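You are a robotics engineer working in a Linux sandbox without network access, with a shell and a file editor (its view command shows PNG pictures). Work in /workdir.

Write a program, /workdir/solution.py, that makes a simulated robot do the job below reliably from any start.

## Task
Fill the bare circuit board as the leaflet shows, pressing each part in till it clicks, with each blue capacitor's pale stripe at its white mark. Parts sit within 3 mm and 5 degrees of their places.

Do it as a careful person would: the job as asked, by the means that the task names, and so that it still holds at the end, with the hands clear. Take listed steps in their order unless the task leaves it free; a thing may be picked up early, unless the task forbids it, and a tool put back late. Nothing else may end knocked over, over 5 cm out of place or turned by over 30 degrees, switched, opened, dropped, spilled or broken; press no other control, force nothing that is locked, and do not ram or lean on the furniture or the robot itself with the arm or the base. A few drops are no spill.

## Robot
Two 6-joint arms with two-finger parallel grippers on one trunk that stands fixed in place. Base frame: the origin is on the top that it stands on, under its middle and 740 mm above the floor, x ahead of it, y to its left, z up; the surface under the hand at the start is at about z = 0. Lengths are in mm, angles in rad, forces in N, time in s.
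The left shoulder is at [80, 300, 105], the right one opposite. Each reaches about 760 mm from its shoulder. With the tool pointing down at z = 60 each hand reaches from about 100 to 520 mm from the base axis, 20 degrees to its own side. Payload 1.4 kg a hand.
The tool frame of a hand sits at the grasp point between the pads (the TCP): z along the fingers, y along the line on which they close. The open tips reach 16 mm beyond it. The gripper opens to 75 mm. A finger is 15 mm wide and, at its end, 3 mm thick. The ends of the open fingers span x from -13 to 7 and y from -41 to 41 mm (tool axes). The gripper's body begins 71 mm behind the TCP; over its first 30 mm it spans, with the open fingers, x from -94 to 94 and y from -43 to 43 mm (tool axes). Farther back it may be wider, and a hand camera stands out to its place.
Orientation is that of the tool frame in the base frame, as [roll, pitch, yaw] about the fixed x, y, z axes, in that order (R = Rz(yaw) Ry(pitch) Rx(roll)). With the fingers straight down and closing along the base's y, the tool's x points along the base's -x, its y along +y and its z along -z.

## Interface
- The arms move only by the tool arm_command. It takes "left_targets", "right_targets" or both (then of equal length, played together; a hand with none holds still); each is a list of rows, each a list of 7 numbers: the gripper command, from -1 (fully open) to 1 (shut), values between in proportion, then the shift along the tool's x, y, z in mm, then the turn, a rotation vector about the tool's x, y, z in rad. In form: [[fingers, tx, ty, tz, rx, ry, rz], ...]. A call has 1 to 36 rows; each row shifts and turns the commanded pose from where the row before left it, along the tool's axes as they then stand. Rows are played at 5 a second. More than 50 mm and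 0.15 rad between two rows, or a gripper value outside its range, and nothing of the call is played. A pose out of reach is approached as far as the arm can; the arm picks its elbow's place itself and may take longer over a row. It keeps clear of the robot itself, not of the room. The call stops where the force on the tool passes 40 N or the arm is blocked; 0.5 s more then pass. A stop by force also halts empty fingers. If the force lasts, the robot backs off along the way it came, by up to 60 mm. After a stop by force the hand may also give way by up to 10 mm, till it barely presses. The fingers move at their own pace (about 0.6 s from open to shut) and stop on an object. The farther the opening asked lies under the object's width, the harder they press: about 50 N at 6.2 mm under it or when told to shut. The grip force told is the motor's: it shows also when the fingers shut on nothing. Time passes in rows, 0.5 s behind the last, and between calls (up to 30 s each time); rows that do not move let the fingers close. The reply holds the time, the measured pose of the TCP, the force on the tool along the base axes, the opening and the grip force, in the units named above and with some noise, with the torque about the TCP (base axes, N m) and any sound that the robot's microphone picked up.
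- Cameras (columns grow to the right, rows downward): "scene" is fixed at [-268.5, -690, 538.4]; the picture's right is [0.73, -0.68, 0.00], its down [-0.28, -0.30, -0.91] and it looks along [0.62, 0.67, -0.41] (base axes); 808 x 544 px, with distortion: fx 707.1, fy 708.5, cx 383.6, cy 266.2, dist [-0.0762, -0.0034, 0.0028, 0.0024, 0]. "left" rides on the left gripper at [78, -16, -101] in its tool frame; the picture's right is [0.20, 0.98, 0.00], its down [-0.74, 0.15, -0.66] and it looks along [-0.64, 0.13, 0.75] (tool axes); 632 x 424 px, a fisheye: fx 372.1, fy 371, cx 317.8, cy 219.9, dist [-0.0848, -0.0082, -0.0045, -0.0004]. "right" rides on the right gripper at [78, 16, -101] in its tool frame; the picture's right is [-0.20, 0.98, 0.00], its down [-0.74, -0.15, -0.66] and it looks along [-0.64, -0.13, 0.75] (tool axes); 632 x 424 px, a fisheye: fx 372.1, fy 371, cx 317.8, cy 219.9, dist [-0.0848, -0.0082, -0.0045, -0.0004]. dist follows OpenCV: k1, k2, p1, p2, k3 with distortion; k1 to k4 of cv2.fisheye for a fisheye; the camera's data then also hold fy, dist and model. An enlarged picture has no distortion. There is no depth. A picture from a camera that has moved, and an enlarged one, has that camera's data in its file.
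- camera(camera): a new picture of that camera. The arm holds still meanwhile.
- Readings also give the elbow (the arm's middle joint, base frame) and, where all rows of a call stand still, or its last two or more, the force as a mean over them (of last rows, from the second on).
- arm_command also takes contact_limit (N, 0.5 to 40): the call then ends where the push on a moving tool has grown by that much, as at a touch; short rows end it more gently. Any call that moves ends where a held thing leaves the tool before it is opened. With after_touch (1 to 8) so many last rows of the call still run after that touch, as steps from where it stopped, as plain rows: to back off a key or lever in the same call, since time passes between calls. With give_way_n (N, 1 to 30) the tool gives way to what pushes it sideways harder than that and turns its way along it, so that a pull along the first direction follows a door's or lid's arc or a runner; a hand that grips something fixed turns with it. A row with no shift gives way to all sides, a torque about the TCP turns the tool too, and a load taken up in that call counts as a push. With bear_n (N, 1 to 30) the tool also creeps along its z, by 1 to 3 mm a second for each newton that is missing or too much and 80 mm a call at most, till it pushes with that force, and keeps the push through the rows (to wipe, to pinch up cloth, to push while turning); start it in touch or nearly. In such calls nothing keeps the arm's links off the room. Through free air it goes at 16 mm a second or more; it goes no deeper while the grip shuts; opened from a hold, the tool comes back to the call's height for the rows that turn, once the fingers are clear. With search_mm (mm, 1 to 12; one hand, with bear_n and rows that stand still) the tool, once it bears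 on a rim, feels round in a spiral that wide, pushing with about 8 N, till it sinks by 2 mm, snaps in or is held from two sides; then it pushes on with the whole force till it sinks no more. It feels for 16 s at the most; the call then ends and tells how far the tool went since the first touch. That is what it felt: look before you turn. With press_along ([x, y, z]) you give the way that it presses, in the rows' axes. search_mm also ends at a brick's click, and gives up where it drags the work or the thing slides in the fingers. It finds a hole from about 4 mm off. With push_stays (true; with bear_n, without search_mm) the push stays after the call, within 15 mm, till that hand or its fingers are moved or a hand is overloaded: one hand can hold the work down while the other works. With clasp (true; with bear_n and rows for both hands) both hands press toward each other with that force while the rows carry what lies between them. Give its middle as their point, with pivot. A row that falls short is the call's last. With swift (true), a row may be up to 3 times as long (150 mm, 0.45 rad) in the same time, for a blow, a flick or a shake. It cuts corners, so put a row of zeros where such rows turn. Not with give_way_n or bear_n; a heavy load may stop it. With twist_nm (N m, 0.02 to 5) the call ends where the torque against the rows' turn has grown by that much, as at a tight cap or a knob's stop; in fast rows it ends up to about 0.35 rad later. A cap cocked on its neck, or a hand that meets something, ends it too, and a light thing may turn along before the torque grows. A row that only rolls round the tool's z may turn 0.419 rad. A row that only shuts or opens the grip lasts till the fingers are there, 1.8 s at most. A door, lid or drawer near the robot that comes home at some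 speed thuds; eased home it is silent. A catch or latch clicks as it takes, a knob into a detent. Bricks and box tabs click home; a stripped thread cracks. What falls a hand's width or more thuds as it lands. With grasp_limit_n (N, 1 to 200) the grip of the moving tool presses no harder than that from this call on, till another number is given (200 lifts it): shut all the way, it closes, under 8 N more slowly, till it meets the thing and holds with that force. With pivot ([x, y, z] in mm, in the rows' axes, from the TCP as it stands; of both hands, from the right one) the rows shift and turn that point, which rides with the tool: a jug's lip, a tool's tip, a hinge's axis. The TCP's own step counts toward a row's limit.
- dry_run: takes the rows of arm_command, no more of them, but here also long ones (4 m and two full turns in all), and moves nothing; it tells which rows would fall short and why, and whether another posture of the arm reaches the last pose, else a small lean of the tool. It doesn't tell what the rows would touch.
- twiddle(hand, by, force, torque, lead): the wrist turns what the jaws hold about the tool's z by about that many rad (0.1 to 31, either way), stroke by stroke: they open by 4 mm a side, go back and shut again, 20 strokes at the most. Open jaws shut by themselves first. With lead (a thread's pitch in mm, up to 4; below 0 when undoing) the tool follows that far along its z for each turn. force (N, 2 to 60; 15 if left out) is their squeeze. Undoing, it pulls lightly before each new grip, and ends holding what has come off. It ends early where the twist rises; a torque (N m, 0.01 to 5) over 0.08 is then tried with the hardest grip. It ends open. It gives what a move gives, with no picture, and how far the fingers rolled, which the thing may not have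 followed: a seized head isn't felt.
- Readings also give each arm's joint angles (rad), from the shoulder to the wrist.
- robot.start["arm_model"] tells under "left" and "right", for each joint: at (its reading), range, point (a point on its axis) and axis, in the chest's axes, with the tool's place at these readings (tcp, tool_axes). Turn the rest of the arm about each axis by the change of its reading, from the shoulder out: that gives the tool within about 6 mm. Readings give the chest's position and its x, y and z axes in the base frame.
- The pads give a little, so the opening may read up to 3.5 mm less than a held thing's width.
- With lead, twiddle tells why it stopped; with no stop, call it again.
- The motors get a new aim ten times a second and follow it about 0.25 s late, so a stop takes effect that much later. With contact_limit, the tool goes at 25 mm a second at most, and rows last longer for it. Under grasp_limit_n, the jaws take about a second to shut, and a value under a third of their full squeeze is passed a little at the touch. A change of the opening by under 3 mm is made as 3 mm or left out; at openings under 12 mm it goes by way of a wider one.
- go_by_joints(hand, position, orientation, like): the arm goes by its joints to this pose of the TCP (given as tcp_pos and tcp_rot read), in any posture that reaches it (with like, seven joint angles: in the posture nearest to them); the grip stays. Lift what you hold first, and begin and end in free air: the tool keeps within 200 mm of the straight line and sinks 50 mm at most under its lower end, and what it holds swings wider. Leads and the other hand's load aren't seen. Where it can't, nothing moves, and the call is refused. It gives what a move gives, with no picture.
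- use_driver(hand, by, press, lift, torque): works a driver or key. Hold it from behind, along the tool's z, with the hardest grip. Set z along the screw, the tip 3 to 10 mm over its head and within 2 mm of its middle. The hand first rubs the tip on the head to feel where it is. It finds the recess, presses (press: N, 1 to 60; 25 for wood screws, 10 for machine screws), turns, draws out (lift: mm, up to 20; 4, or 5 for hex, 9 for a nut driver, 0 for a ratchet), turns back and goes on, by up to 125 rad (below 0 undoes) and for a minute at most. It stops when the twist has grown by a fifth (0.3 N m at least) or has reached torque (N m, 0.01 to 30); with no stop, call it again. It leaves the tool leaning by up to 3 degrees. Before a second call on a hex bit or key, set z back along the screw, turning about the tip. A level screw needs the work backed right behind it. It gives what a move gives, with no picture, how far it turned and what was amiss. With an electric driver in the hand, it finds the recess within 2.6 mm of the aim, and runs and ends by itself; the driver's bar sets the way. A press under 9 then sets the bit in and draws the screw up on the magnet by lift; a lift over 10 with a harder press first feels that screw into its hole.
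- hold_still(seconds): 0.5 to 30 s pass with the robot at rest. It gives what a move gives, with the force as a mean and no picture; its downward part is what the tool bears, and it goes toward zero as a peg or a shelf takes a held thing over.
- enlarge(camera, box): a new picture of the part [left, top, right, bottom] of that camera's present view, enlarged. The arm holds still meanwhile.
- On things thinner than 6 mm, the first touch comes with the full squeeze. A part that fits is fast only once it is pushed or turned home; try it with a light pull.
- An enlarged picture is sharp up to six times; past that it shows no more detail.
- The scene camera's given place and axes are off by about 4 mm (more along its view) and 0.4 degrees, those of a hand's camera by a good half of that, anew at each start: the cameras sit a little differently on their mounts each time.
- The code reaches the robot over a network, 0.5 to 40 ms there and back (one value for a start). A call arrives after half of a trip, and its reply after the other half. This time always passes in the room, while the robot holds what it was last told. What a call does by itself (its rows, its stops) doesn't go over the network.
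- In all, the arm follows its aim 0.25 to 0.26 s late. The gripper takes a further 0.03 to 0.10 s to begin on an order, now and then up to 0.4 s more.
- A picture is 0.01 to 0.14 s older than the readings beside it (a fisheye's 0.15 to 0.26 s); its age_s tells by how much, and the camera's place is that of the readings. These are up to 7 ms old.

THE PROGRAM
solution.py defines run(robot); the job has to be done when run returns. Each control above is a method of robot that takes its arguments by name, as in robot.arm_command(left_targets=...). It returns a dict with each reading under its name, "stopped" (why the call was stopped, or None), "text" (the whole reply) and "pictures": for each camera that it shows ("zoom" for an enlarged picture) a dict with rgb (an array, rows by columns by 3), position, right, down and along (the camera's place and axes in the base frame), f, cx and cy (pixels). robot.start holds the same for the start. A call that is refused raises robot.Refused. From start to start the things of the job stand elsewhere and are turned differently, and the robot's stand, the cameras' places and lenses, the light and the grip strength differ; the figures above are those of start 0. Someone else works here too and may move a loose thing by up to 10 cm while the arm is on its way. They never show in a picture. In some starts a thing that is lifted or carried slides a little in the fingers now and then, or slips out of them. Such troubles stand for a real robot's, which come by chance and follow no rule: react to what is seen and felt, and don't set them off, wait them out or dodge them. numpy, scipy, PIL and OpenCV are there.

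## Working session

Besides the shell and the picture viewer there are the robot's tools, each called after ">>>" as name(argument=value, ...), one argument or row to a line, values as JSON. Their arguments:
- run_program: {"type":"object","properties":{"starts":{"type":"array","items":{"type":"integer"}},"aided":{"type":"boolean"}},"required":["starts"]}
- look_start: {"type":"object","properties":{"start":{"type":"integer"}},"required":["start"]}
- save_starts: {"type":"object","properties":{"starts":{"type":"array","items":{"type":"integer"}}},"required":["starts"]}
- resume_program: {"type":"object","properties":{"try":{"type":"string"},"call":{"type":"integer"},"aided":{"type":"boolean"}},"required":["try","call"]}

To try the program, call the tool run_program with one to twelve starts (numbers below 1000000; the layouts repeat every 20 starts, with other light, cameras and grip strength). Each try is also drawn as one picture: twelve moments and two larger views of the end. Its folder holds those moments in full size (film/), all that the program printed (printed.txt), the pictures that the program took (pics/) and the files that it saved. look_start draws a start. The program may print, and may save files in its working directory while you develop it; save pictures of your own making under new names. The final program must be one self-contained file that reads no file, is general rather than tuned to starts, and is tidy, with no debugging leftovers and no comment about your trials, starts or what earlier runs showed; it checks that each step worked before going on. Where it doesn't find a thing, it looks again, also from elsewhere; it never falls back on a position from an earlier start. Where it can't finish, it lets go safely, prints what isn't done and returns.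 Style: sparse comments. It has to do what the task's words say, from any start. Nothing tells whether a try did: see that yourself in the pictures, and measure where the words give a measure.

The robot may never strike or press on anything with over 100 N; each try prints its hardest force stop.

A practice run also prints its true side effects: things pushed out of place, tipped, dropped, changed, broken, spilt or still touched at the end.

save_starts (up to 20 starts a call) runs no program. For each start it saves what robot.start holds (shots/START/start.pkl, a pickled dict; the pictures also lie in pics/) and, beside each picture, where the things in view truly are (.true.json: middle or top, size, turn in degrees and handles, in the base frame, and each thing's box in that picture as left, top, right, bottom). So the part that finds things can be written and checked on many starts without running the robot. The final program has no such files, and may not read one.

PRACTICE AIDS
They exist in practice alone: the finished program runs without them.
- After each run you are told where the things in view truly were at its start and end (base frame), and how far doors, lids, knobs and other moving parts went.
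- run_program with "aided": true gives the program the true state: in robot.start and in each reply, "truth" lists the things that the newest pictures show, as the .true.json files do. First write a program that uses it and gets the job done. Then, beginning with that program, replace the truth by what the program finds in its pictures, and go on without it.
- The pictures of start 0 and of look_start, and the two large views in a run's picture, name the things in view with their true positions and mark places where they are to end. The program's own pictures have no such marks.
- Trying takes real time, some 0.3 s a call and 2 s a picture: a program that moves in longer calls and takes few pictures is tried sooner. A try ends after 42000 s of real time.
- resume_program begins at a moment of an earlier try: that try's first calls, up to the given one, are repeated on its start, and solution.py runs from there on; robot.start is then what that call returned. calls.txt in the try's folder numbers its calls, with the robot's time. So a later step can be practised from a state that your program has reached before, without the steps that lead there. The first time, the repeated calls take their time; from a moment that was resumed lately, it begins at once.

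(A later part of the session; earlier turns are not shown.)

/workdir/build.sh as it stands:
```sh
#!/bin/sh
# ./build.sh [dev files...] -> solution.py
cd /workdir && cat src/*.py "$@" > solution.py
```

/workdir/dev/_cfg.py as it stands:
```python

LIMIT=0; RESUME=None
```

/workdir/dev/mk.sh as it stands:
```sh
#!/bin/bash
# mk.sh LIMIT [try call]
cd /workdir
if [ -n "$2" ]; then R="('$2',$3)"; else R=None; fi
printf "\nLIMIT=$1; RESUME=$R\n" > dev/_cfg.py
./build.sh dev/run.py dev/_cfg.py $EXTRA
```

```bash
cd /workdir && awk '$1>=1000 && $1<=1125' runs/035_start104/trace.txt | grep -v "fit #" | cut -c1-140 | head -120
```

```text
1000    sight #155 right [ 0.3  1.3 -0.2 -0.1  0.1 -0. ] [-0.   1.1 -0.3]
1002    sight #156 left [-0.1  0.3 -0.9 -0.2  0.1  0.3] [-0.1  0.2 -0.8]
1005   peck [-2.2  0.8  5.6] [-2.2  0.9  5.5] [-0.   0.3  0.6]  2 T(39.0 21.0 61.0) tilt 0
1006    slide [0. 0. 0.] [-2.3  1.  -0.1] [-2.8 -1.4  1.7]
1007    slide [ 0.4 -0.2  0. ] [-2.   0.7 -0.1] [0.4 0.2 3.7]
1008    slide [ 0.7 -0.3  0. ] [-1.9  0.6 -0. ] [-0.4  0.1  4.6]
1009    slide [ 1.1 -0.4  0. ] [-1.4  0.  -0.1] [-0.1  0.3  3. ]
1010    slide [ 1.5 -0.5  0. ] [-0.5 -0.2  0.2] [0.3 1.4 3.8]
1011    slide [ 1.9 -0.6  0. ] [-0.2 -0.5  0.3] [0.2 1.7 4. ]
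1012    slide [ 2.3 -0.7  0. ] [-0.1 -0.7  0.2] [-0.7  1.7  4.1]
1013    slide [ 2.7 -0.7  0. ] [ 0.4 -1.3  0.1] [-1.3  1.9  3.7]
1014    slide [ 3.1 -0.6  0. ] [-0.4 -1.3  0. ] [-1.6 -1.9  1.1]
1016   peck [-1.3 -0.   5.6] [-1.3 -0.1  5.6] [-0.1 -0.3 -0.3]  2 T(40.0 21.0 61.0) tilt 0
1017    slide [0. 0. 0.] [-1.5  0.3  0.7] [-1.2 -1.8  1.1]
1018    slide [ 0.4 -0.   0. ] [-1.6  0.3  0.8] [-1.9  0.3  2.9]
1019    slide [ 0.8 -0.1  0. ] [-1.6  0.5  0.7] [-2.7 -0.7  2.3]
1020    slide [ 1.2 -0.1  0. ] [-2.1  1.3  1. ] [0.8 2.4 6.4]
1021    slide [ 1.6 -0.2  0. ] [-2.2  1.3  0.8] [0.7 2.6 2.4]
1022    slide [ 2.  -0.3  0. ] [-1.7  0.9  0.7] [1.8 3.6 5.3]
1023    slide [ 2.3 -0.4  0. ] [-1.1  0.3  0.6] [-1.2  0.5  4.9]
1024    slide [ 2.7 -0.5  0. ] [-0.7 -0.3  0.6] [-2.3  0.8  2.7]
1025    slide [ 3.1 -0.5  0. ] [-0.7 -0.4  0.4] [-3.2  0.5  3.4]
1026    slide [ 3.5 -0.5  0. ] [-2.1 -0.6  0.5] [1.7 0.5 4.5]
1028   peck [-1.1 -0.   5.6] [-1.1 -0.1  5.6] [ 0.3 -0.  -0.3]  2 T(40.0 21.0 61.0) tilt 0
1034    settle 1.6->0.6 in 6
1036   lift [-1.1 -0.   6.3] [-1.1 -0.1  6.3] [ 0.4 -0.  -0.4]  2 T(40.0 21.0 62.0) tilt 0
1040    settle 1.4->0.9 in 4
1042   lift [-0.2  0.3  7.3] [-0.2  0.2  7.3] [ 0.4 -0.1 -0.6]  2 T(41.0 21.0 63.0) tilt 0
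1045   peck [ 1.5 -0.   5.6] [ 1.5 -0.1  5.7] [ 0.7 -0.5 -0.4]  2 T(42.0 21.0 61.0) tilt 1
1046    slide [0. 0. 0.] [ 1.4 -0.1  0.4] [-3.  -1.2  1.6]
1047    slide [-0.4  0.   0. ] [ 1.1 -0.2  0.3] [-0.1  0.2  2.2]
1048    slide [-0.8  0.1  0. ] [1.  0.1 0.7] [1.1 0.3 3.7]
1049    slide [-1.2  0.1  0. ] [0.6 0.3 0.5] [-1.1 -0.9  2.1]
1050    slide [-1.6  0.   0. ] [0.5 0.4 0.8] [ 0.2 -1.1  2.3]
1051    slide [-2. -0.  0.] [0.3 0.4 0.6] [0.9 0.9 3.2]
1052    slide [-2.4 -0.1  0. ] [-0.   0.3  0.5] [1.8 2.  3.6]
1053    slide [-2.8 -0.1  0. ] [-1.4  0.4  0.2] [-1.2 -2.9  0.7]
1054    slide [-3.2 -0.2  0. ] [0.7 1.4 0.6] [-0.5 -1.1  1.4]
1056   peck [ 1.5 -0.   5.7] [ 1.5 -0.1  5.6] [ 0.2  0.2 -0.1]  2 T(42.0 21.0 61.0) tilt 0
1057    slide [0. 0. 0.] [ 1.5 -0.   0.6] [-0.3  0.1  2.7]
1058    slide [-0.4  0.   0. ] [1.8 0.1 0.9] [0.9 0.3 2.7]
1059    slide [-0.8  0.   0. ] [1.6 0.1 0.6] [-0.6 -1.   1.1]
1060    slide [-1.2 -0.   0. ] [1.3 0.2 0.7] [ 1.3 -0.6  2.6]
1061    slide [-1.6 -0.   0. ] [1.4 0.1 0.8] [ 0.4 -1.1  3. ]
1062    slide [-2. -0.  0.] [ 1.2 -0.   0.8] [-0.3 -0.8  3.1]
1063    slide [-2.4 -0.   0. ] [0.7 0.5 0.8] [1.7 1.3 4.1]
1064    slide [-2.8 -0.1  0. ] [-0.7  0.6  0.5] [ 0.4 -1.4  1.9]
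1065    slide [-3.2 -0.2  0. ] [-0.7  0.2  0.5] [-1.5 -3.4  0.8]
1066    slide [-3.6 -0.2  0. ] [1.6 1.4 1. ] [-0.1 -0.1  2.3]
1068   peck [ 1.5 -0.   5.6] [ 1.5 -0.   5.6] [ 0.1  0.  -0.1]  2 T(42.0 21.0 61.0) tilt 0
1072    settle 1.6->0.7 in 4
1074   lift [ 1.3 -0.   6.3] [ 1.3 -0.   6.3] [ 0.  -0.  -0.2]  2 T(42.0 21.0 62.0) tilt 0
1079    settle 1.6->1.0 in 5
1081   lift [-0.3  0.7  8.3] [-0.3  0.7  8.2] [-0.2  0.2 -0.1]  2 T(40.0 22.0 64.0) tilt 0
1084   peck [-0.9 -0.1  5.6] [-0.9 -0.   5.7] [-0.3 -0.1  0.1]  2 T(40.0 21.0 61.0) tilt 0
1085    slide [0. 0. 0.] [-0.9  0.   0.7] [2.  1.2 4.2]
1086    slide [0.4 0.  0. ] [-0.9  0.1  0.4] [ 0.2 -0.1  3.1]
1087    slide [0.8 0.  0. ] [-1.2 -0.1  0.3] [-1.7 -2.5  1.6]
1088    slide [1.2 0.  0. ] [-1.3 -0.1  0.2] [0.3 1.  3.5]
1089    slide [1.6 0.1 0. ] [-1.3 -0.2  0.2] [0.4 1.2 4.5]
1090    slide [2.  0.1 0. ] [-1.3 -0.2  0. ] [-2.5 -1.3  2. ]
1091    slide [2.4 0.1 0. ] [-0.3 -0.2  0.2] [-4.3 -0.9  2. ]
1092    slide [2.8 0.2 0. ] [-0.2 -0.3  0.4] [-1.9  0.7  4.3]
1093    slide [3.2 0.2 0. ] [-1.  -0.9  0.2] [1.6 0.8 3.3]
1095   peck [-0.8 -0.1  5.6] [-0.8 -0.1  5.7] [-0.2 -0.2  0. ]  2 T(40.0 21.0 61.0) tilt 0
1096    press [  0.  -34.2 -17.1  -8.2  -0.6  -1.2] [-4.7 -2.5  3.9] [40.6 19.7 38.7]
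1097    press [  0.  -70.1 -23.2 -21.   -1.2  -2. ] [ 0.7  0.4 11.3] [39.9 19.2 38. ]
1099   probe [-0.8 -0.   5.6] [-0.8 -0.1  5.7] [ 0.  -0.3 -0.1]  2 T(40.0 21.0 61.0) tilt 0
1100    press [ 0.  -6.5  6.5 -6.7  3.9 -1.9] [3.4 2.4 1.7] [40.6 20.5 39.7]
1101    slide [0. 0. 0.] [-0.9 -0.2  0.6] [-0.2 -0.3  3.8]
1102    slide [0.4 0.1 0. ] [-1.1  0.2  0.6] [-2.1 -1.4 -0.3]
1103    slide [0.8 0.  0. ] [-1.   0.2  0.2] [-2.7 -1.4  1.2]
1104    slide [1.2 0.  0. ] [-1.2  0.   0.4] [0.1 0.6 4.3]
1105    slide [1.6 0.1 0. ] [-1.1 -0.   0.2] [0.3 0.9 4.4]
1106    slide [2.  0.1 0. ] [-1.1 -0.   0.1] [-2.1 -0.9  2.5]
1107    slide [2.4 0.1 0. ] [-0.4 -0.  -0.3] [-3.9 -2.8  1.8]
1108    slide [2.8 0.1 0. ] [ 0.1 -0.4 -0.2] [-1.2  0.1  3.7]
1109    slide [3.2 0.2 0. ] [ 0.6 -1.1 -0.4] [-4.2 -0.8  1.8]
1110    slide [3.6 0.4 0. ] [-0.6 -1.5 -0.5] [-0.9  0.5  3. ]
1112   peck [-0.1 -0.   5.1] [-0.1 -0.1  5.1] [ 0.2 -0.3 -0.3] IN 2 T(41.0 21.0 61.0) tilt 0
1113    press [  0.  -41.7  -4.1 -17.6  -0.3  -0.1] [0.3 0.7 7.1] [41.5 19.1 38. ]
1114    press [  0.  -62.3 -33.5 -23.1  -0.5  -0.3] [ 0.2  0.1 10.4] [41.2 18.8 35.9]
1116    press [ -0.  -88.7 -51.  -29.   -0.8  -1.3] [-2.9 -2.7 14.1] [40.6 18.3 33.6]
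1117    ! right None ['heard: snap']
1117    press [   0.5 -112.1  -76.6  -25.7   -3.     0. ] [-2.4 -1.3 18.6] [40.4 17.9 31.1]
1118    press [ 0.  -8.8  5.  -9.1  1.9  0. ] [ 0.2  1.1 -0.2] [41.7 19.4 34.1]
1119    width right 36.9 37.1
```

```bash
cd /workdir && dev/mk.sh 0 && python -c "import solution" && cp -r src dev/src_036
```

```text
(no output)
```

>>> run_program(
  starts=[128,112,113,114,115,118],
  aided=true,
)

```text
start 128: the program ran to its end; ended at 2084 s after 1088 calls; force stops 0; side effects: none; picture: runs/036_start128/film.png
truly, at the start (base frame, mm): cartridge fuse middle [546.0, -221.0, 20.0], turned -33.0 degrees; white header middle [562.0, 301.0, 20.0], turned -56.0 degrees; red header middle [198.0, 16.0, 5.0], turned 26.0 degrees; film capacitor middle [429.0, 227.0, 21.0], turned -171.0 degrees; film capacitor middle [362.0, -254.0, 21.0], turned 6.0 degrees; power relay middle [193.0, 215.0, 14.0], turned 78.0 degrees; cement resistor middle [193.0, 126.0, 5.0], turned 1.0 degrees; cement resistor middle [522.0, 125.0, 20.0], turned -4.0 degrees; finned rectifier middle [395.0, -286.0, 14.0], turned 10.0 degrees; ring choke middle [472.0, -285.0, 17.0], turned -47.0 degrees; electrolytic capacitor middle [543.0, 281.0, 31.0], turned 28.0 degrees; electrolytic capacitor middle [488.0, 190.0, 45.0], turned -90.0 degrees; electrolytic capacitor middle [502.0, -168.0, 30.0], turned -63.0 degrees; electrolytic capacitor middle [528.0, -299.0, 15.0], turned -102.0 degrees; bare board middle [403.0, 30.0, 38.0], turned -90.0 degrees; board kit pallet middle [493.0, 30.0, 20.0], turned -90.0 degrees
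truly, at the end (base frame, mm): cartridge fuse middle [358.0, 18.0, 42.0], turned 90.0 degrees; white header middle [358.0, 107.0, 37.0], turned 91.0 degrees; red header middle [358.0, -55.0, 37.0], turned -90.0 degrees; film capacitor middle [400.0, 12.0, 41.0], turned -90.0 degrees; film capacitor middle [400.0, 51.0, 41.0], turned 90.0 degrees; power relay middle [400.0, 97.0, 41.0], turned -90.0 degrees; cement resistor middle [358.0, 79.0, 43.0], turned 90.0 degrees; cement resistor middle [358.0, 55.0, 43.0], turned -90.0 degrees; finned rectifier middle [359.0, -27.0, 47.0], turned -90.0 degrees; ring choke middle [400.0, -35.0, 49.0], turned -90.0 degrees; electrolytic capacitor middle [445.0, -33.0, 56.0], turned -90.0 degrees; electrolytic capacitor middle [445.0, 93.0, 56.0], turned -90.0 degrees; electrolytic capacitor middle [445.0, 51.0, 56.0], turned -90.0 degrees; electrolytic capacitor middle [444.0, 8.0, 56.0], turned -90.0 degrees; bare board middle [404.0, 29.0, 38.0], turned -90.0 degrees; board kit pallet middle [493.0, 30.0, 20.0], turned -90.0 degrees
14 seated 1088 calls 316 s cpu

start 112: the program ran to its end; ended at 2032 s after 1065 calls; force stops 0; side effects: none; picture: runs/036_start112/film.png
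truly, at the start (base frame, mm): cartridge fuse middle [233.0, -206.0, 20.0], turned 87.0 degrees; white header middle [286.0, -34.0, 20.0], turned -106.0 degrees; red header middle [203.0, -259.0, 6.0], turned 154.0 degrees; film capacitor middle [366.0, 224.0, 21.0], turned -7.0 degrees; film capacitor middle [346.0, -301.0, 21.0], turned -107.0 degrees; power relay middle [265.0, 133.0, 28.0], turned 145.0 degrees; cement resistor middle [216.0, -117.0, 20.0], turned 158.0 degrees; cement resistor middle [544.0, 161.0, 20.0], turned 150.0 degrees; finned rectifier middle [521.0, -228.0, 23.0], turned 48.0 degrees; ring choke middle [271.0, -89.0, 25.0], turned 6.0 degrees; electrolytic capacitor middle [567.0, 251.0, 31.0], turned 9.0 degrees; electrolytic capacitor middle [472.0, 110.0, 30.0], turned -129.0 degrees; electrolytic capacitor middle [443.0, -205.0, 31.0], turned 141.0 degrees; electrolytic capacitor middle [442.0, -266.0, 31.0], turned 117.0 degrees; bare board middle [403.0, -20.0, 38.0], turned -90.0 degrees; board kit pallet middle [493.0, -20.0, 20.0], turned -90.0 degrees
truly, at the end (base frame, mm): cartridge fuse middle [357.0, -32.0, 42.0], turned 90.0 degrees; white header middle [357.0, 58.0, 37.0], turned -90.0 degrees; red header middle [357.0, -104.0, 37.0], turned 90.0 degrees; film capacitor middle [399.0, -38.0, 41.0], turned 90.0 degrees; film capacitor middle [399.0, 2.0, 41.0], turned -90.0 degrees; power relay middle [399.0, 48.0, 41.0], turned -90.0 degrees; cement resistor middle [357.0, 29.0, 43.0], turned 90.0 degrees; cement resistor middle [357.0, 5.0, 43.0], turned -90.0 degrees; finned rectifier middle [359.0, -76.0, 47.0], turned -90.0 degrees; ring choke middle [399.0, -84.0, 49.0], turned 90.0 degrees; electrolytic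 capacitor middle [444.0, -84.0, 56.0], turned -90.0 degrees; electrolytic capacitor middle [444.0, -41.0, 56.0], turned -90.0 degrees; electrolytic capacitor middle [444.0, 43.0, 56.0], turned -90.0 degrees; electrolytic capacitor middle [444.0, 1.0, 56.0], turned -90.0 degrees; bare board middle [403.0, -20.0, 38.0], turned -90.0 degrees; board kit pallet middle [493.0, -20.0, 20.0], turned -90.0 degrees
14 seated 1065 calls 287 s cpu

start 113: the program ran to its end; ended at 2335 s after 1181 calls; force stops 0; side effects: none; picture: runs/036_start113/film.png
truly, at the start (base frame, mm): cartridge fuse middle [125.0, -171.0, 5.0], turned 56.0 degrees; white header middle [428.0, 244.0, 10.0], turned -70.0 degrees; red header middle [162.0, -117.0, 20.0], turned 70.0 degrees; film capacitor middle [280.0, 172.0, 21.0], turned -138.0 degrees; film capacitor middle [346.0, -351.0, 21.0], turned -148.0 degrees; power relay middle [203.0, 162.0, 28.0], turned -29.0 degrees; cement resistor middle [381.0, 214.0, 20.0], turned -65.0 degrees; cement resistor middle [403.0, 48.0, 20.0], turned 76.0 degrees; finned rectifier middle [363.0, -298.0, 33.0], turned -61.0 degrees; ring choke middle [380.0, -214.0, 25.0], turned -117.0 degrees; electrolytic capacitor middle [383.0, 169.0, 31.0], turned -90.0 degrees; electrolytic capacitor middle [459.0, 118.0, 30.0], turned -81.0 degrees; electrolytic capacitor middle [478.0, -171.0, 31.0], turned -53.0 degrees; electrolytic capacitor middle [404.0, -279.0, 31.0], turned -61.0 degrees; bare board middle [353.0, -70.0, 38.0], turned -90.0 degrees; board kit pallet middle [443.0, -70.0, 20.0], turned -90.0 degrees
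truly, at the end (base frame, mm): cartridge fuse middle [306.0, -82.0, 42.0], turned 90.0 degrees; white header middle [306.0, 8.0, 37.0], turned -90.0 degrees; red header middle [306.0, -154.0, 37.0], turned -91.0 degrees; film capacitor middle [348.0, -48.0, 41.0], turned 90.0 degrees; film capacitor middle [348.0, -88.0, 41.0], turned 90.0 degrees; power relay middle [348.0, -2.0, 41.0], turned -90.0 degrees; cement resistor middle [306.0, -20.0, 43.0], turned -90.0 degrees; cement resistor middle [306.0, -44.0, 43.0], turned -90.0 degrees; finned rectifier middle [308.0, -126.0, 47.0], turned -89.0 degrees; ring choke middle [348.0, -134.0, 49.0], turned -90.0 degrees; electrolytic capacitor middle [393.0, -91.0, 56.0], turned -90.0 degrees; electrolytic capacitor middle [394.0, -49.0, 56.0], turned -90.0 degrees; electrolytic capacitor middle [394.0, -133.0, 56.0], turned -90.0 degrees; electrolytic capacitor middle [394.0, -7.0, 56.0], turned -90.0 degrees; bare board middle [352.0, -70.0, 38.0], turned -90.0 degrees; leaflet middle [614.0, -70.0, 148.0], turned -90.0 degrees
14 seated 1181 calls 427 s cpu

start 114: the program ran to its end; ended at 2025 s after 1083 calls; force stops 0; side effects: none; picture: runs/036_start114/film.png
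truly, at the start (base frame, mm): cartridge fuse middle [270.0, -48.0, 20.0], turned -123.0 degrees; white header middle [421.0, 243.0, 20.0], turned 83.0 degrees; red header middle [325.0, -269.0, 20.0], turned 67.0 degrees; film capacitor middle [347.0, 117.0, 21.0], turned 136.0 degrees; film capacitor middle [396.0, -290.0, 21.0], turned 21.0 degrees; power relay middle [357.0, 204.0, 28.0], turned -166.0 degrees; cement resistor middle [378.0, 292.0, 11.0], turned -13.0 degrees; cement resistor middle [355.0, 293.0, 7.0], turned -2.0 degrees; finned rectifier middle [199.0, -152.0, 16.0], turned 60.0 degrees; ring choke middle [464.0, -250.0, 29.0], turned 44.0 degrees; electrolytic capacitor middle [444.0, 151.0, 31.0], turned -88.0 degrees; electrolytic capacitor middle [514.0, 57.0, 31.0], turned -5.0 degrees; electrolytic capacitor middle [455.0, -186.0, 31.0], turned 26.0 degrees; electrolytic capacitor middle [488.0, -378.0, 16.0], turned 134.0 degrees; bare board middle [403.0, -20.0, 38.0], turned -90.0 degrees; board kit pallet middle [493.0, -20.0, 20.0], turned -90.0 degrees
truly, at the end (base frame, mm): cartridge fuse middle [357.0, -32.0, 42.0], turned -90.0 degrees; white header middle [357.0, 58.0, 37.0], turned 90.0 degrees; red header middle [357.0, -104.0, 37.0], turned 90.0 degrees; film capacitor middle [399.0, -38.0, 41.0], turned 90.0 degrees; film capacitor middle [399.0, 3.0, 41.0], turned 90.0 degrees; power relay middle [399.0, 48.0, 41.0], turned -90.0 degrees; cement resistor middle [357.0, 31.0, 43.0], turned 90.0 degrees; cement resistor middle [357.0, 7.0, 43.0], turned -90.0 degrees; finned rectifier middle [358.0, -76.0, 47.0], turned -90.0 degrees; ring choke middle [399.0, -84.0, 49.0], turned -90.0 degrees; electrolytic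 capacitor middle [443.0, -83.0, 56.0], turned -90.0 degrees; electrolytic capacitor middle [444.0, -41.0, 56.0], turned -90.0 degrees; electrolytic capacitor middle [444.0, 43.0, 56.0], turned -90.0 degrees; electrolytic capacitor middle [444.0, 1.0, 56.0], turned -90.0 degrees; bare board middle [403.0, -20.0, 38.0], turned -90.0 degrees; board kit pallet middle [493.0, -20.0, 20.0], turned -90.0 degrees
14 seated 1083 calls 330 s cpu

start 115: the program ran to its end; ended at 1479 s after 743 calls; force stops 0; side effects: none; picture: runs/036_start115/film.png
truly, at the start (base frame, mm): cartridge fuse middle [524.0, -253.0, 20.0], turned 147.0 degrees; white header middle [346.0, 79.0, 20.0], turned 130.0 degrees; red header middle [382.0, -278.0, 20.0], turned 41.0 degrees; film capacitor middle [360.0, 169.0, 21.0], turned 149.0 degrees; film capacitor middle [445.0, -377.0, 16.0], turned 34.0 degrees; power relay middle [443.0, 248.0, 16.0], turned 76.0 degrees; cement resistor middle [347.0, -202.0, 20.0], turned 101.0 degrees; cement resistor middle [486.0, 202.0, 20.0], turned 52.0 degrees; finned rectifier middle [196.0, -252.0, 13.0], turned 61.0 degrees; ring choke middle [498.0, 3.0, 25.0], turned -157.0 degrees; electrolytic capacitor middle [522.0, 162.0, 30.0], turned 162.0 degrees; electrolytic capacitor middle [517.0, 66.0, 31.0], turned 160.0 degrees; electrolytic capacitor middle [471.0, -199.0, 30.0], turned 122.0 degrees; electrolytic capacitor middle [499.0, -301.0, 45.0], turned -90.0 degrees; bare board middle [403.0, -70.0, 38.0], turned -90.0 degrees; board kit pallet middle [493.0, -70.0, 20.0], turned -90.0 degrees
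truly, at the end (base frame, mm): cartridge fuse middle [357.0, -82.0, 42.0], turned -90.0 degrees; white header middle [357.0, 8.0, 37.0], turned -91.0 degrees; red header middle [357.0, -154.0, 37.0], turned 90.0 degrees; film capacitor middle [399.0, -88.0, 41.0], turned -90.0 degrees; film capacitor middle [399.0, -47.0, 41.0], turned 90.0 degrees; power relay middle [399.0, -2.0, 41.0], turned -90.0 degrees; cement resistor middle [357.0, -44.0, 43.0], turned 90.0 degrees; cement resistor middle [357.0, -20.0, 43.0], turned 90.0 degrees; finned rectifier middle [196.0, -252.0, 13.0], turned 61.0 degrees; ring choke middle [498.0, 3.0, 25.0], turned -157.0 degrees; electrolytic capacitor middle [522.0, 162.0, 30.0], turned 162.0 degrees; electrolytic capacitor middle [517.0, 66.0, 31.0], turned 160.0 degrees; electrolytic capacitor middle [471.0, -199.0, 30.0], turned 122.0 degrees; electrolytic capacitor middle [499.0, -301.0, 45.0], turned -90.0 degrees; bare board middle [403.0, -70.0, 38.0], turned -90.0 degrees; board kit pallet middle [493.0, -70.0, 20.0], turned -90.0 degrees
8 seated 743 calls 236 s cpu

start 118: the program ran to its end; ended at 1243 s after 606 calls; force stops 0; side effects: none; picture: runs/036_start118/film.png
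truly, at the start (base frame, mm): cartridge fuse middle [194.0, -310.0, 5.0], turned -124.0 degrees; white header middle [308.0, -143.0, 20.0], turned 175.0 degrees; film capacitor middle [444.0, 152.0, 21.0], turned -49.0 degrees; film capacitor middle [330.0, -267.0, 21.0], turned 76.0 degrees; power relay middle [274.0, 51.0, 28.0], turned -153.0 degrees; cement resistor middle [546.0, -43.0, 20.0], turned -8.0 degrees; cement resistor middle [219.0, 2.0, 20.0], turned 97.0 degrees; finned rectifier middle [298.0, -43.0, 23.0], turned 178.0 degrees; ring choke middle [164.0, -35.0, 10.0], turned -131.0 degrees; electrolytic capacitor middle [521.0, 149.0, 31.0], turned -25.0 degrees; electrolytic capacitor middle [537.0, -3.0, 31.0], turned -88.0 degrees; electrolytic capacitor middle [529.0, -209.0, 31.0], turned -70.0 degrees; electrolytic capacitor middle [465.0, -390.0, 23.0], turned -117.0 degrees; bare board middle [403.0, -70.0, 38.0], turned -90.0 degrees; board kit pallet middle [493.0, -70.0, 20.0], turned -90.0 degrees; leaflet middle [664.0, -70.0, 148.0], turned -90.0 degrees
truly, at the end (base frame, mm): cartridge fuse middle [357.0, -82.0, 42.0], turned -90.0 degrees; white header middle [357.0, 8.0, 37.0], turned -90.0 degrees; red header middle [357.0, -154.0, 37.0], turned 90.0 degrees; film capacitor middle [399.0, -88.0, 41.0], turned -90.0 degrees; film capacitor middle [399.0, -48.0, 41.0], turned 90.0 degrees; power relay middle [399.0, -2.0, 41.0], turned -90.0 degrees; cement resistor middle [357.0, -20.0, 43.0], turned -90.0 degrees; cement resistor middle [219.0, 2.0, 20.0], turned 97.0 degrees; finned rectifier middle [298.0, -43.0, 23.0], turned 178.0 degrees; ring choke middle [164.0, -35.0, 10.0], turned -131.0 degrees; electrolytic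 capacitor middle [521.0, 149.0, 31.0], turned -25.0 degrees; electrolytic capacitor middle [537.0, -3.0, 31.0], turned -88.0 degrees; electrolytic capacitor middle [529.0, -209.0, 31.0], turned -70.0 degrees; electrolytic capacitor middle [465.0, -390.0, 23.0], turned -117.0 degrees; bare board middle [403.0, -70.0, 38.0], turned -90.0 degrees; board kit pallet middle [493.0, -70.0, 20.0], turned -90.0 degrees
7 seated 606 calls 181 s cpu
```

```bash
cd /workdir; python dev/sum.py 036_start115 | cut -c1-900; python dev/sum.py 036_start118 | cut -c1-900
```

```text
036_start115
  181 fuse: pick put_ pick inse.. snap4
  232 red header: pick put_ pick hand inse.. snap4
  303 white header: pick hand inse.. snap4
  348 film capacitor: pick hand inse..p4. snap4
  398 film capacitor: pick hand inse.s.s.^.s.s. snap4
  491 relay: pick hand inse.p4.4 snap4
  536 resistor: pick NOPLAN put_ pick hand inse..p4.7 snap4
  603 resistor: pick hand [619 the resistor has shifted in the fingers] hand inse..p4.5 snap4
  660 rectifier: pick [661 the left arm could not reach] [662 the left arm could not reach] [663 the left arm could not reach] [663 the left arm has no free way] pick [671 the left arm could not reach] [672 the left arm could not reach] [673 the left arm could not reach] [673 the left arm has no free way] pick [681 the left arm could not reach] [682 the left arm could not reach] [683 the left arm could not reach] [683 the left arm has no free way] pick [691 the left arm could not reach] [692 the left arm could not reach] [693 the left arm could not reach] [693 the left arm has no free way] pick [701 the left arm could not reach] [702 the left arm could not reach] [703 the left arm could not reach] [703 the left arm has no free way] pick [711 the left arm could not reach] [712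 the left arm could not reach] [713 the left arm could not reach] [713 the left arm has no free way] pick [721 the
036_start118
  190 fuse: NOPLAN pick inse.. snap5
  222 red header: pick hand inse.. snap4
  268 white header: pick hand inse.. snap2
  313 film capacitor: pick hand inse.^. snap4
  370 film capacitor: pick put_ pick hand inse..p4.5 snap5
  436 relay: pick inse.s.p3.8 snap4
  473 resistor: pick put_ pick hand inse..p3.5 snap3
  541 resistor: pick [543 the right arm could not reach] [544 the right arm could not reach] [545 the right arm could not reach] [545 the right arm has no free way] pick [550 the right arm could not reach] [551 the right arm could not reach] [552 the right arm could not reach] [552 the right arm has no free way] pick [557 the right arm could not reach] [558 the right arm could not reach] [559 the right arm could not reach] [559 the right arm has no free way] pick [564 the right arm could not reach] [565 the right arm could not reach] [566 the right arm could not reach] [566 the right arm has no free way] pick [571 the right arm could not reach] [572 the right arm could not reach] [573 the right arm could not reach] [573 the right arm has no free way] pick [578 the right arm could not reach] [579 the right arm could not reach] [580 the right arm could not reach] [580 the right arm has no 
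```

```bash
cd /workdir && for s in 128 112 113 114; do python dev/sum.py 036_start$s | cut -c1-420; done
```

```text
036_start128
  186 fuse: pick put_ pick inse.. snap3
  239 red header: pick hand inse.. snap4
  287 white header: pick put_ pick hand inse.. snap4
  361 film capacitor: pick hand inse..p4.1 snap4
  405 film capacitor: pick hand inse.s.p4.3 snap4
  461 relay: pick hand inse..p4.4 snap4
  509 resistor: pick hand inse..p4.4 [552 the left arm has no free way] snap4
  558 resistor: pick [561 the resistor is not where it was] find2 NOPLAN pick [583 the resistor is not where it was] find2 NOPLAN pick [598 the resistor is not where it was] find2 NOPLAN pick hand hand hand [662 the resistor has shifted in the fingers] hand hand inse..s.s. snap5
  743 rectifier: pick hand inse..s. snap4
  799 choke: pick hand inse.s. snap4
  852 capacitor: pick inse.. snap4
  880 capacitor: pick hand inse..p4.4 snap4
  931 capacitor: pick hand inse..s.s.^^s. snap4
  1037 capacitor: pick hand inse..p4.1 snap4
036_start112
  176 fuse: pick inse.. snap3
  207 red header: NOPLAN NOPLAN pick NOPLAN hand [229 the right hand did not get hold of the red header] NOPLAN hand [243 the right hand did not get hold of the red header] NOPLAN hand [262 the right hand did not get hold of the red header] set_ put_ pick hand inse.. snap3
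  319 white header: pick hand inse.. snap4
  368 film capacitor: pick hand inse..p4.1 snap5
  418 film capacitor: pick hand inse..p4.1 snap4
  460 relay: pick inse..s. snap4
  506 resistor: pick put_ pick hand inse..p4.4 snap4
  579 resistor: pick put_ pick hand hand put_ pick hand inse.^.s. snap4
  720 rectifier: pick hand inse..s. snap4
  775 choke: pick hand inse..s. snap5
  830 capacitor: pick hand inse.s.p3.7 snap4
  892 capacitor: pick hand inse..p4.7 snap4
  941 capacitor: pick hand inse.s.s. snap4
  1001 capacitor: pick hand inse.^.p3.5 snap4
036_start113
  171 fuse: pick [183 the left arm could not reach] find2 pick [213 the left arm could not reach] find2 pick [233 the left arm could not reach] find2 pick [254 the left arm could not reach] find2 pick [275 the left arm could not reach] find2 pick [297 the left arm could not reach] find2 pick put_ pick inse.. snap3
  367 red header: pick [370 the red header is not where it was] find2 NOPLAN pick hand put_ pick put_ pick hand inse..s.. snap11
  507 white header: pick hand inse..s. snap5
  562 film capacitor: pick hand inse..p4.3 snap5
  608 film capacitor: pick hand inse.^.s.s.^^s. snap5
  712 relay: pick inse..p3.8 snap4
  743 resistor: pick hand inse..s.p4.8 snap5
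  799 resistor: NOPLAN pick hand inse..p4.4 snap4
  851 rectifier: pick inse.. snap4
  882 choke: pick hand inse..s. snap3
  928 capacitor: pick hand inse.. snap4
  986 capacitor: pick hand inse.. snap5
  1037 capacitor: pick hand inse..s. snap4
  1102 capacitor: pick hand [1134 the right hand did not get hold of the capacitor] hand inse..p3.9 snap4
036_start114
  173 fuse: pick inse.. snap3
  204 red header: pick put_ pick hand inse.. snap3
  267 white header: pick [270 the white header is not where it was] find2 pick hand inse.. snap4
  337 film capacitor: pick hand inse.s.s. snap4
  403 film capacitor: pick hand inse.^.p4.5 snap5
  460 relay: pick inse.s.p3.9 snap4
  502 resistor: NOPLAN pick inse..p4.4 snap5
  536 resistor: pick hand put_ pick hand inse..p4.6 snap4
  621 rectifier: pick hand inse.s. snap3
  669 choke: pick hand inse.. snap4
  716 capacitor: pick hand inse.^.p4.4 snap4
  770 capacitor: pick hand inse..s. snap4
  835 capacitor: pick hand inse.s.s.^^. snap4
  925 capacitor: pick hand inse.s..s.s.^.s.s.^^s.s. snap4
```

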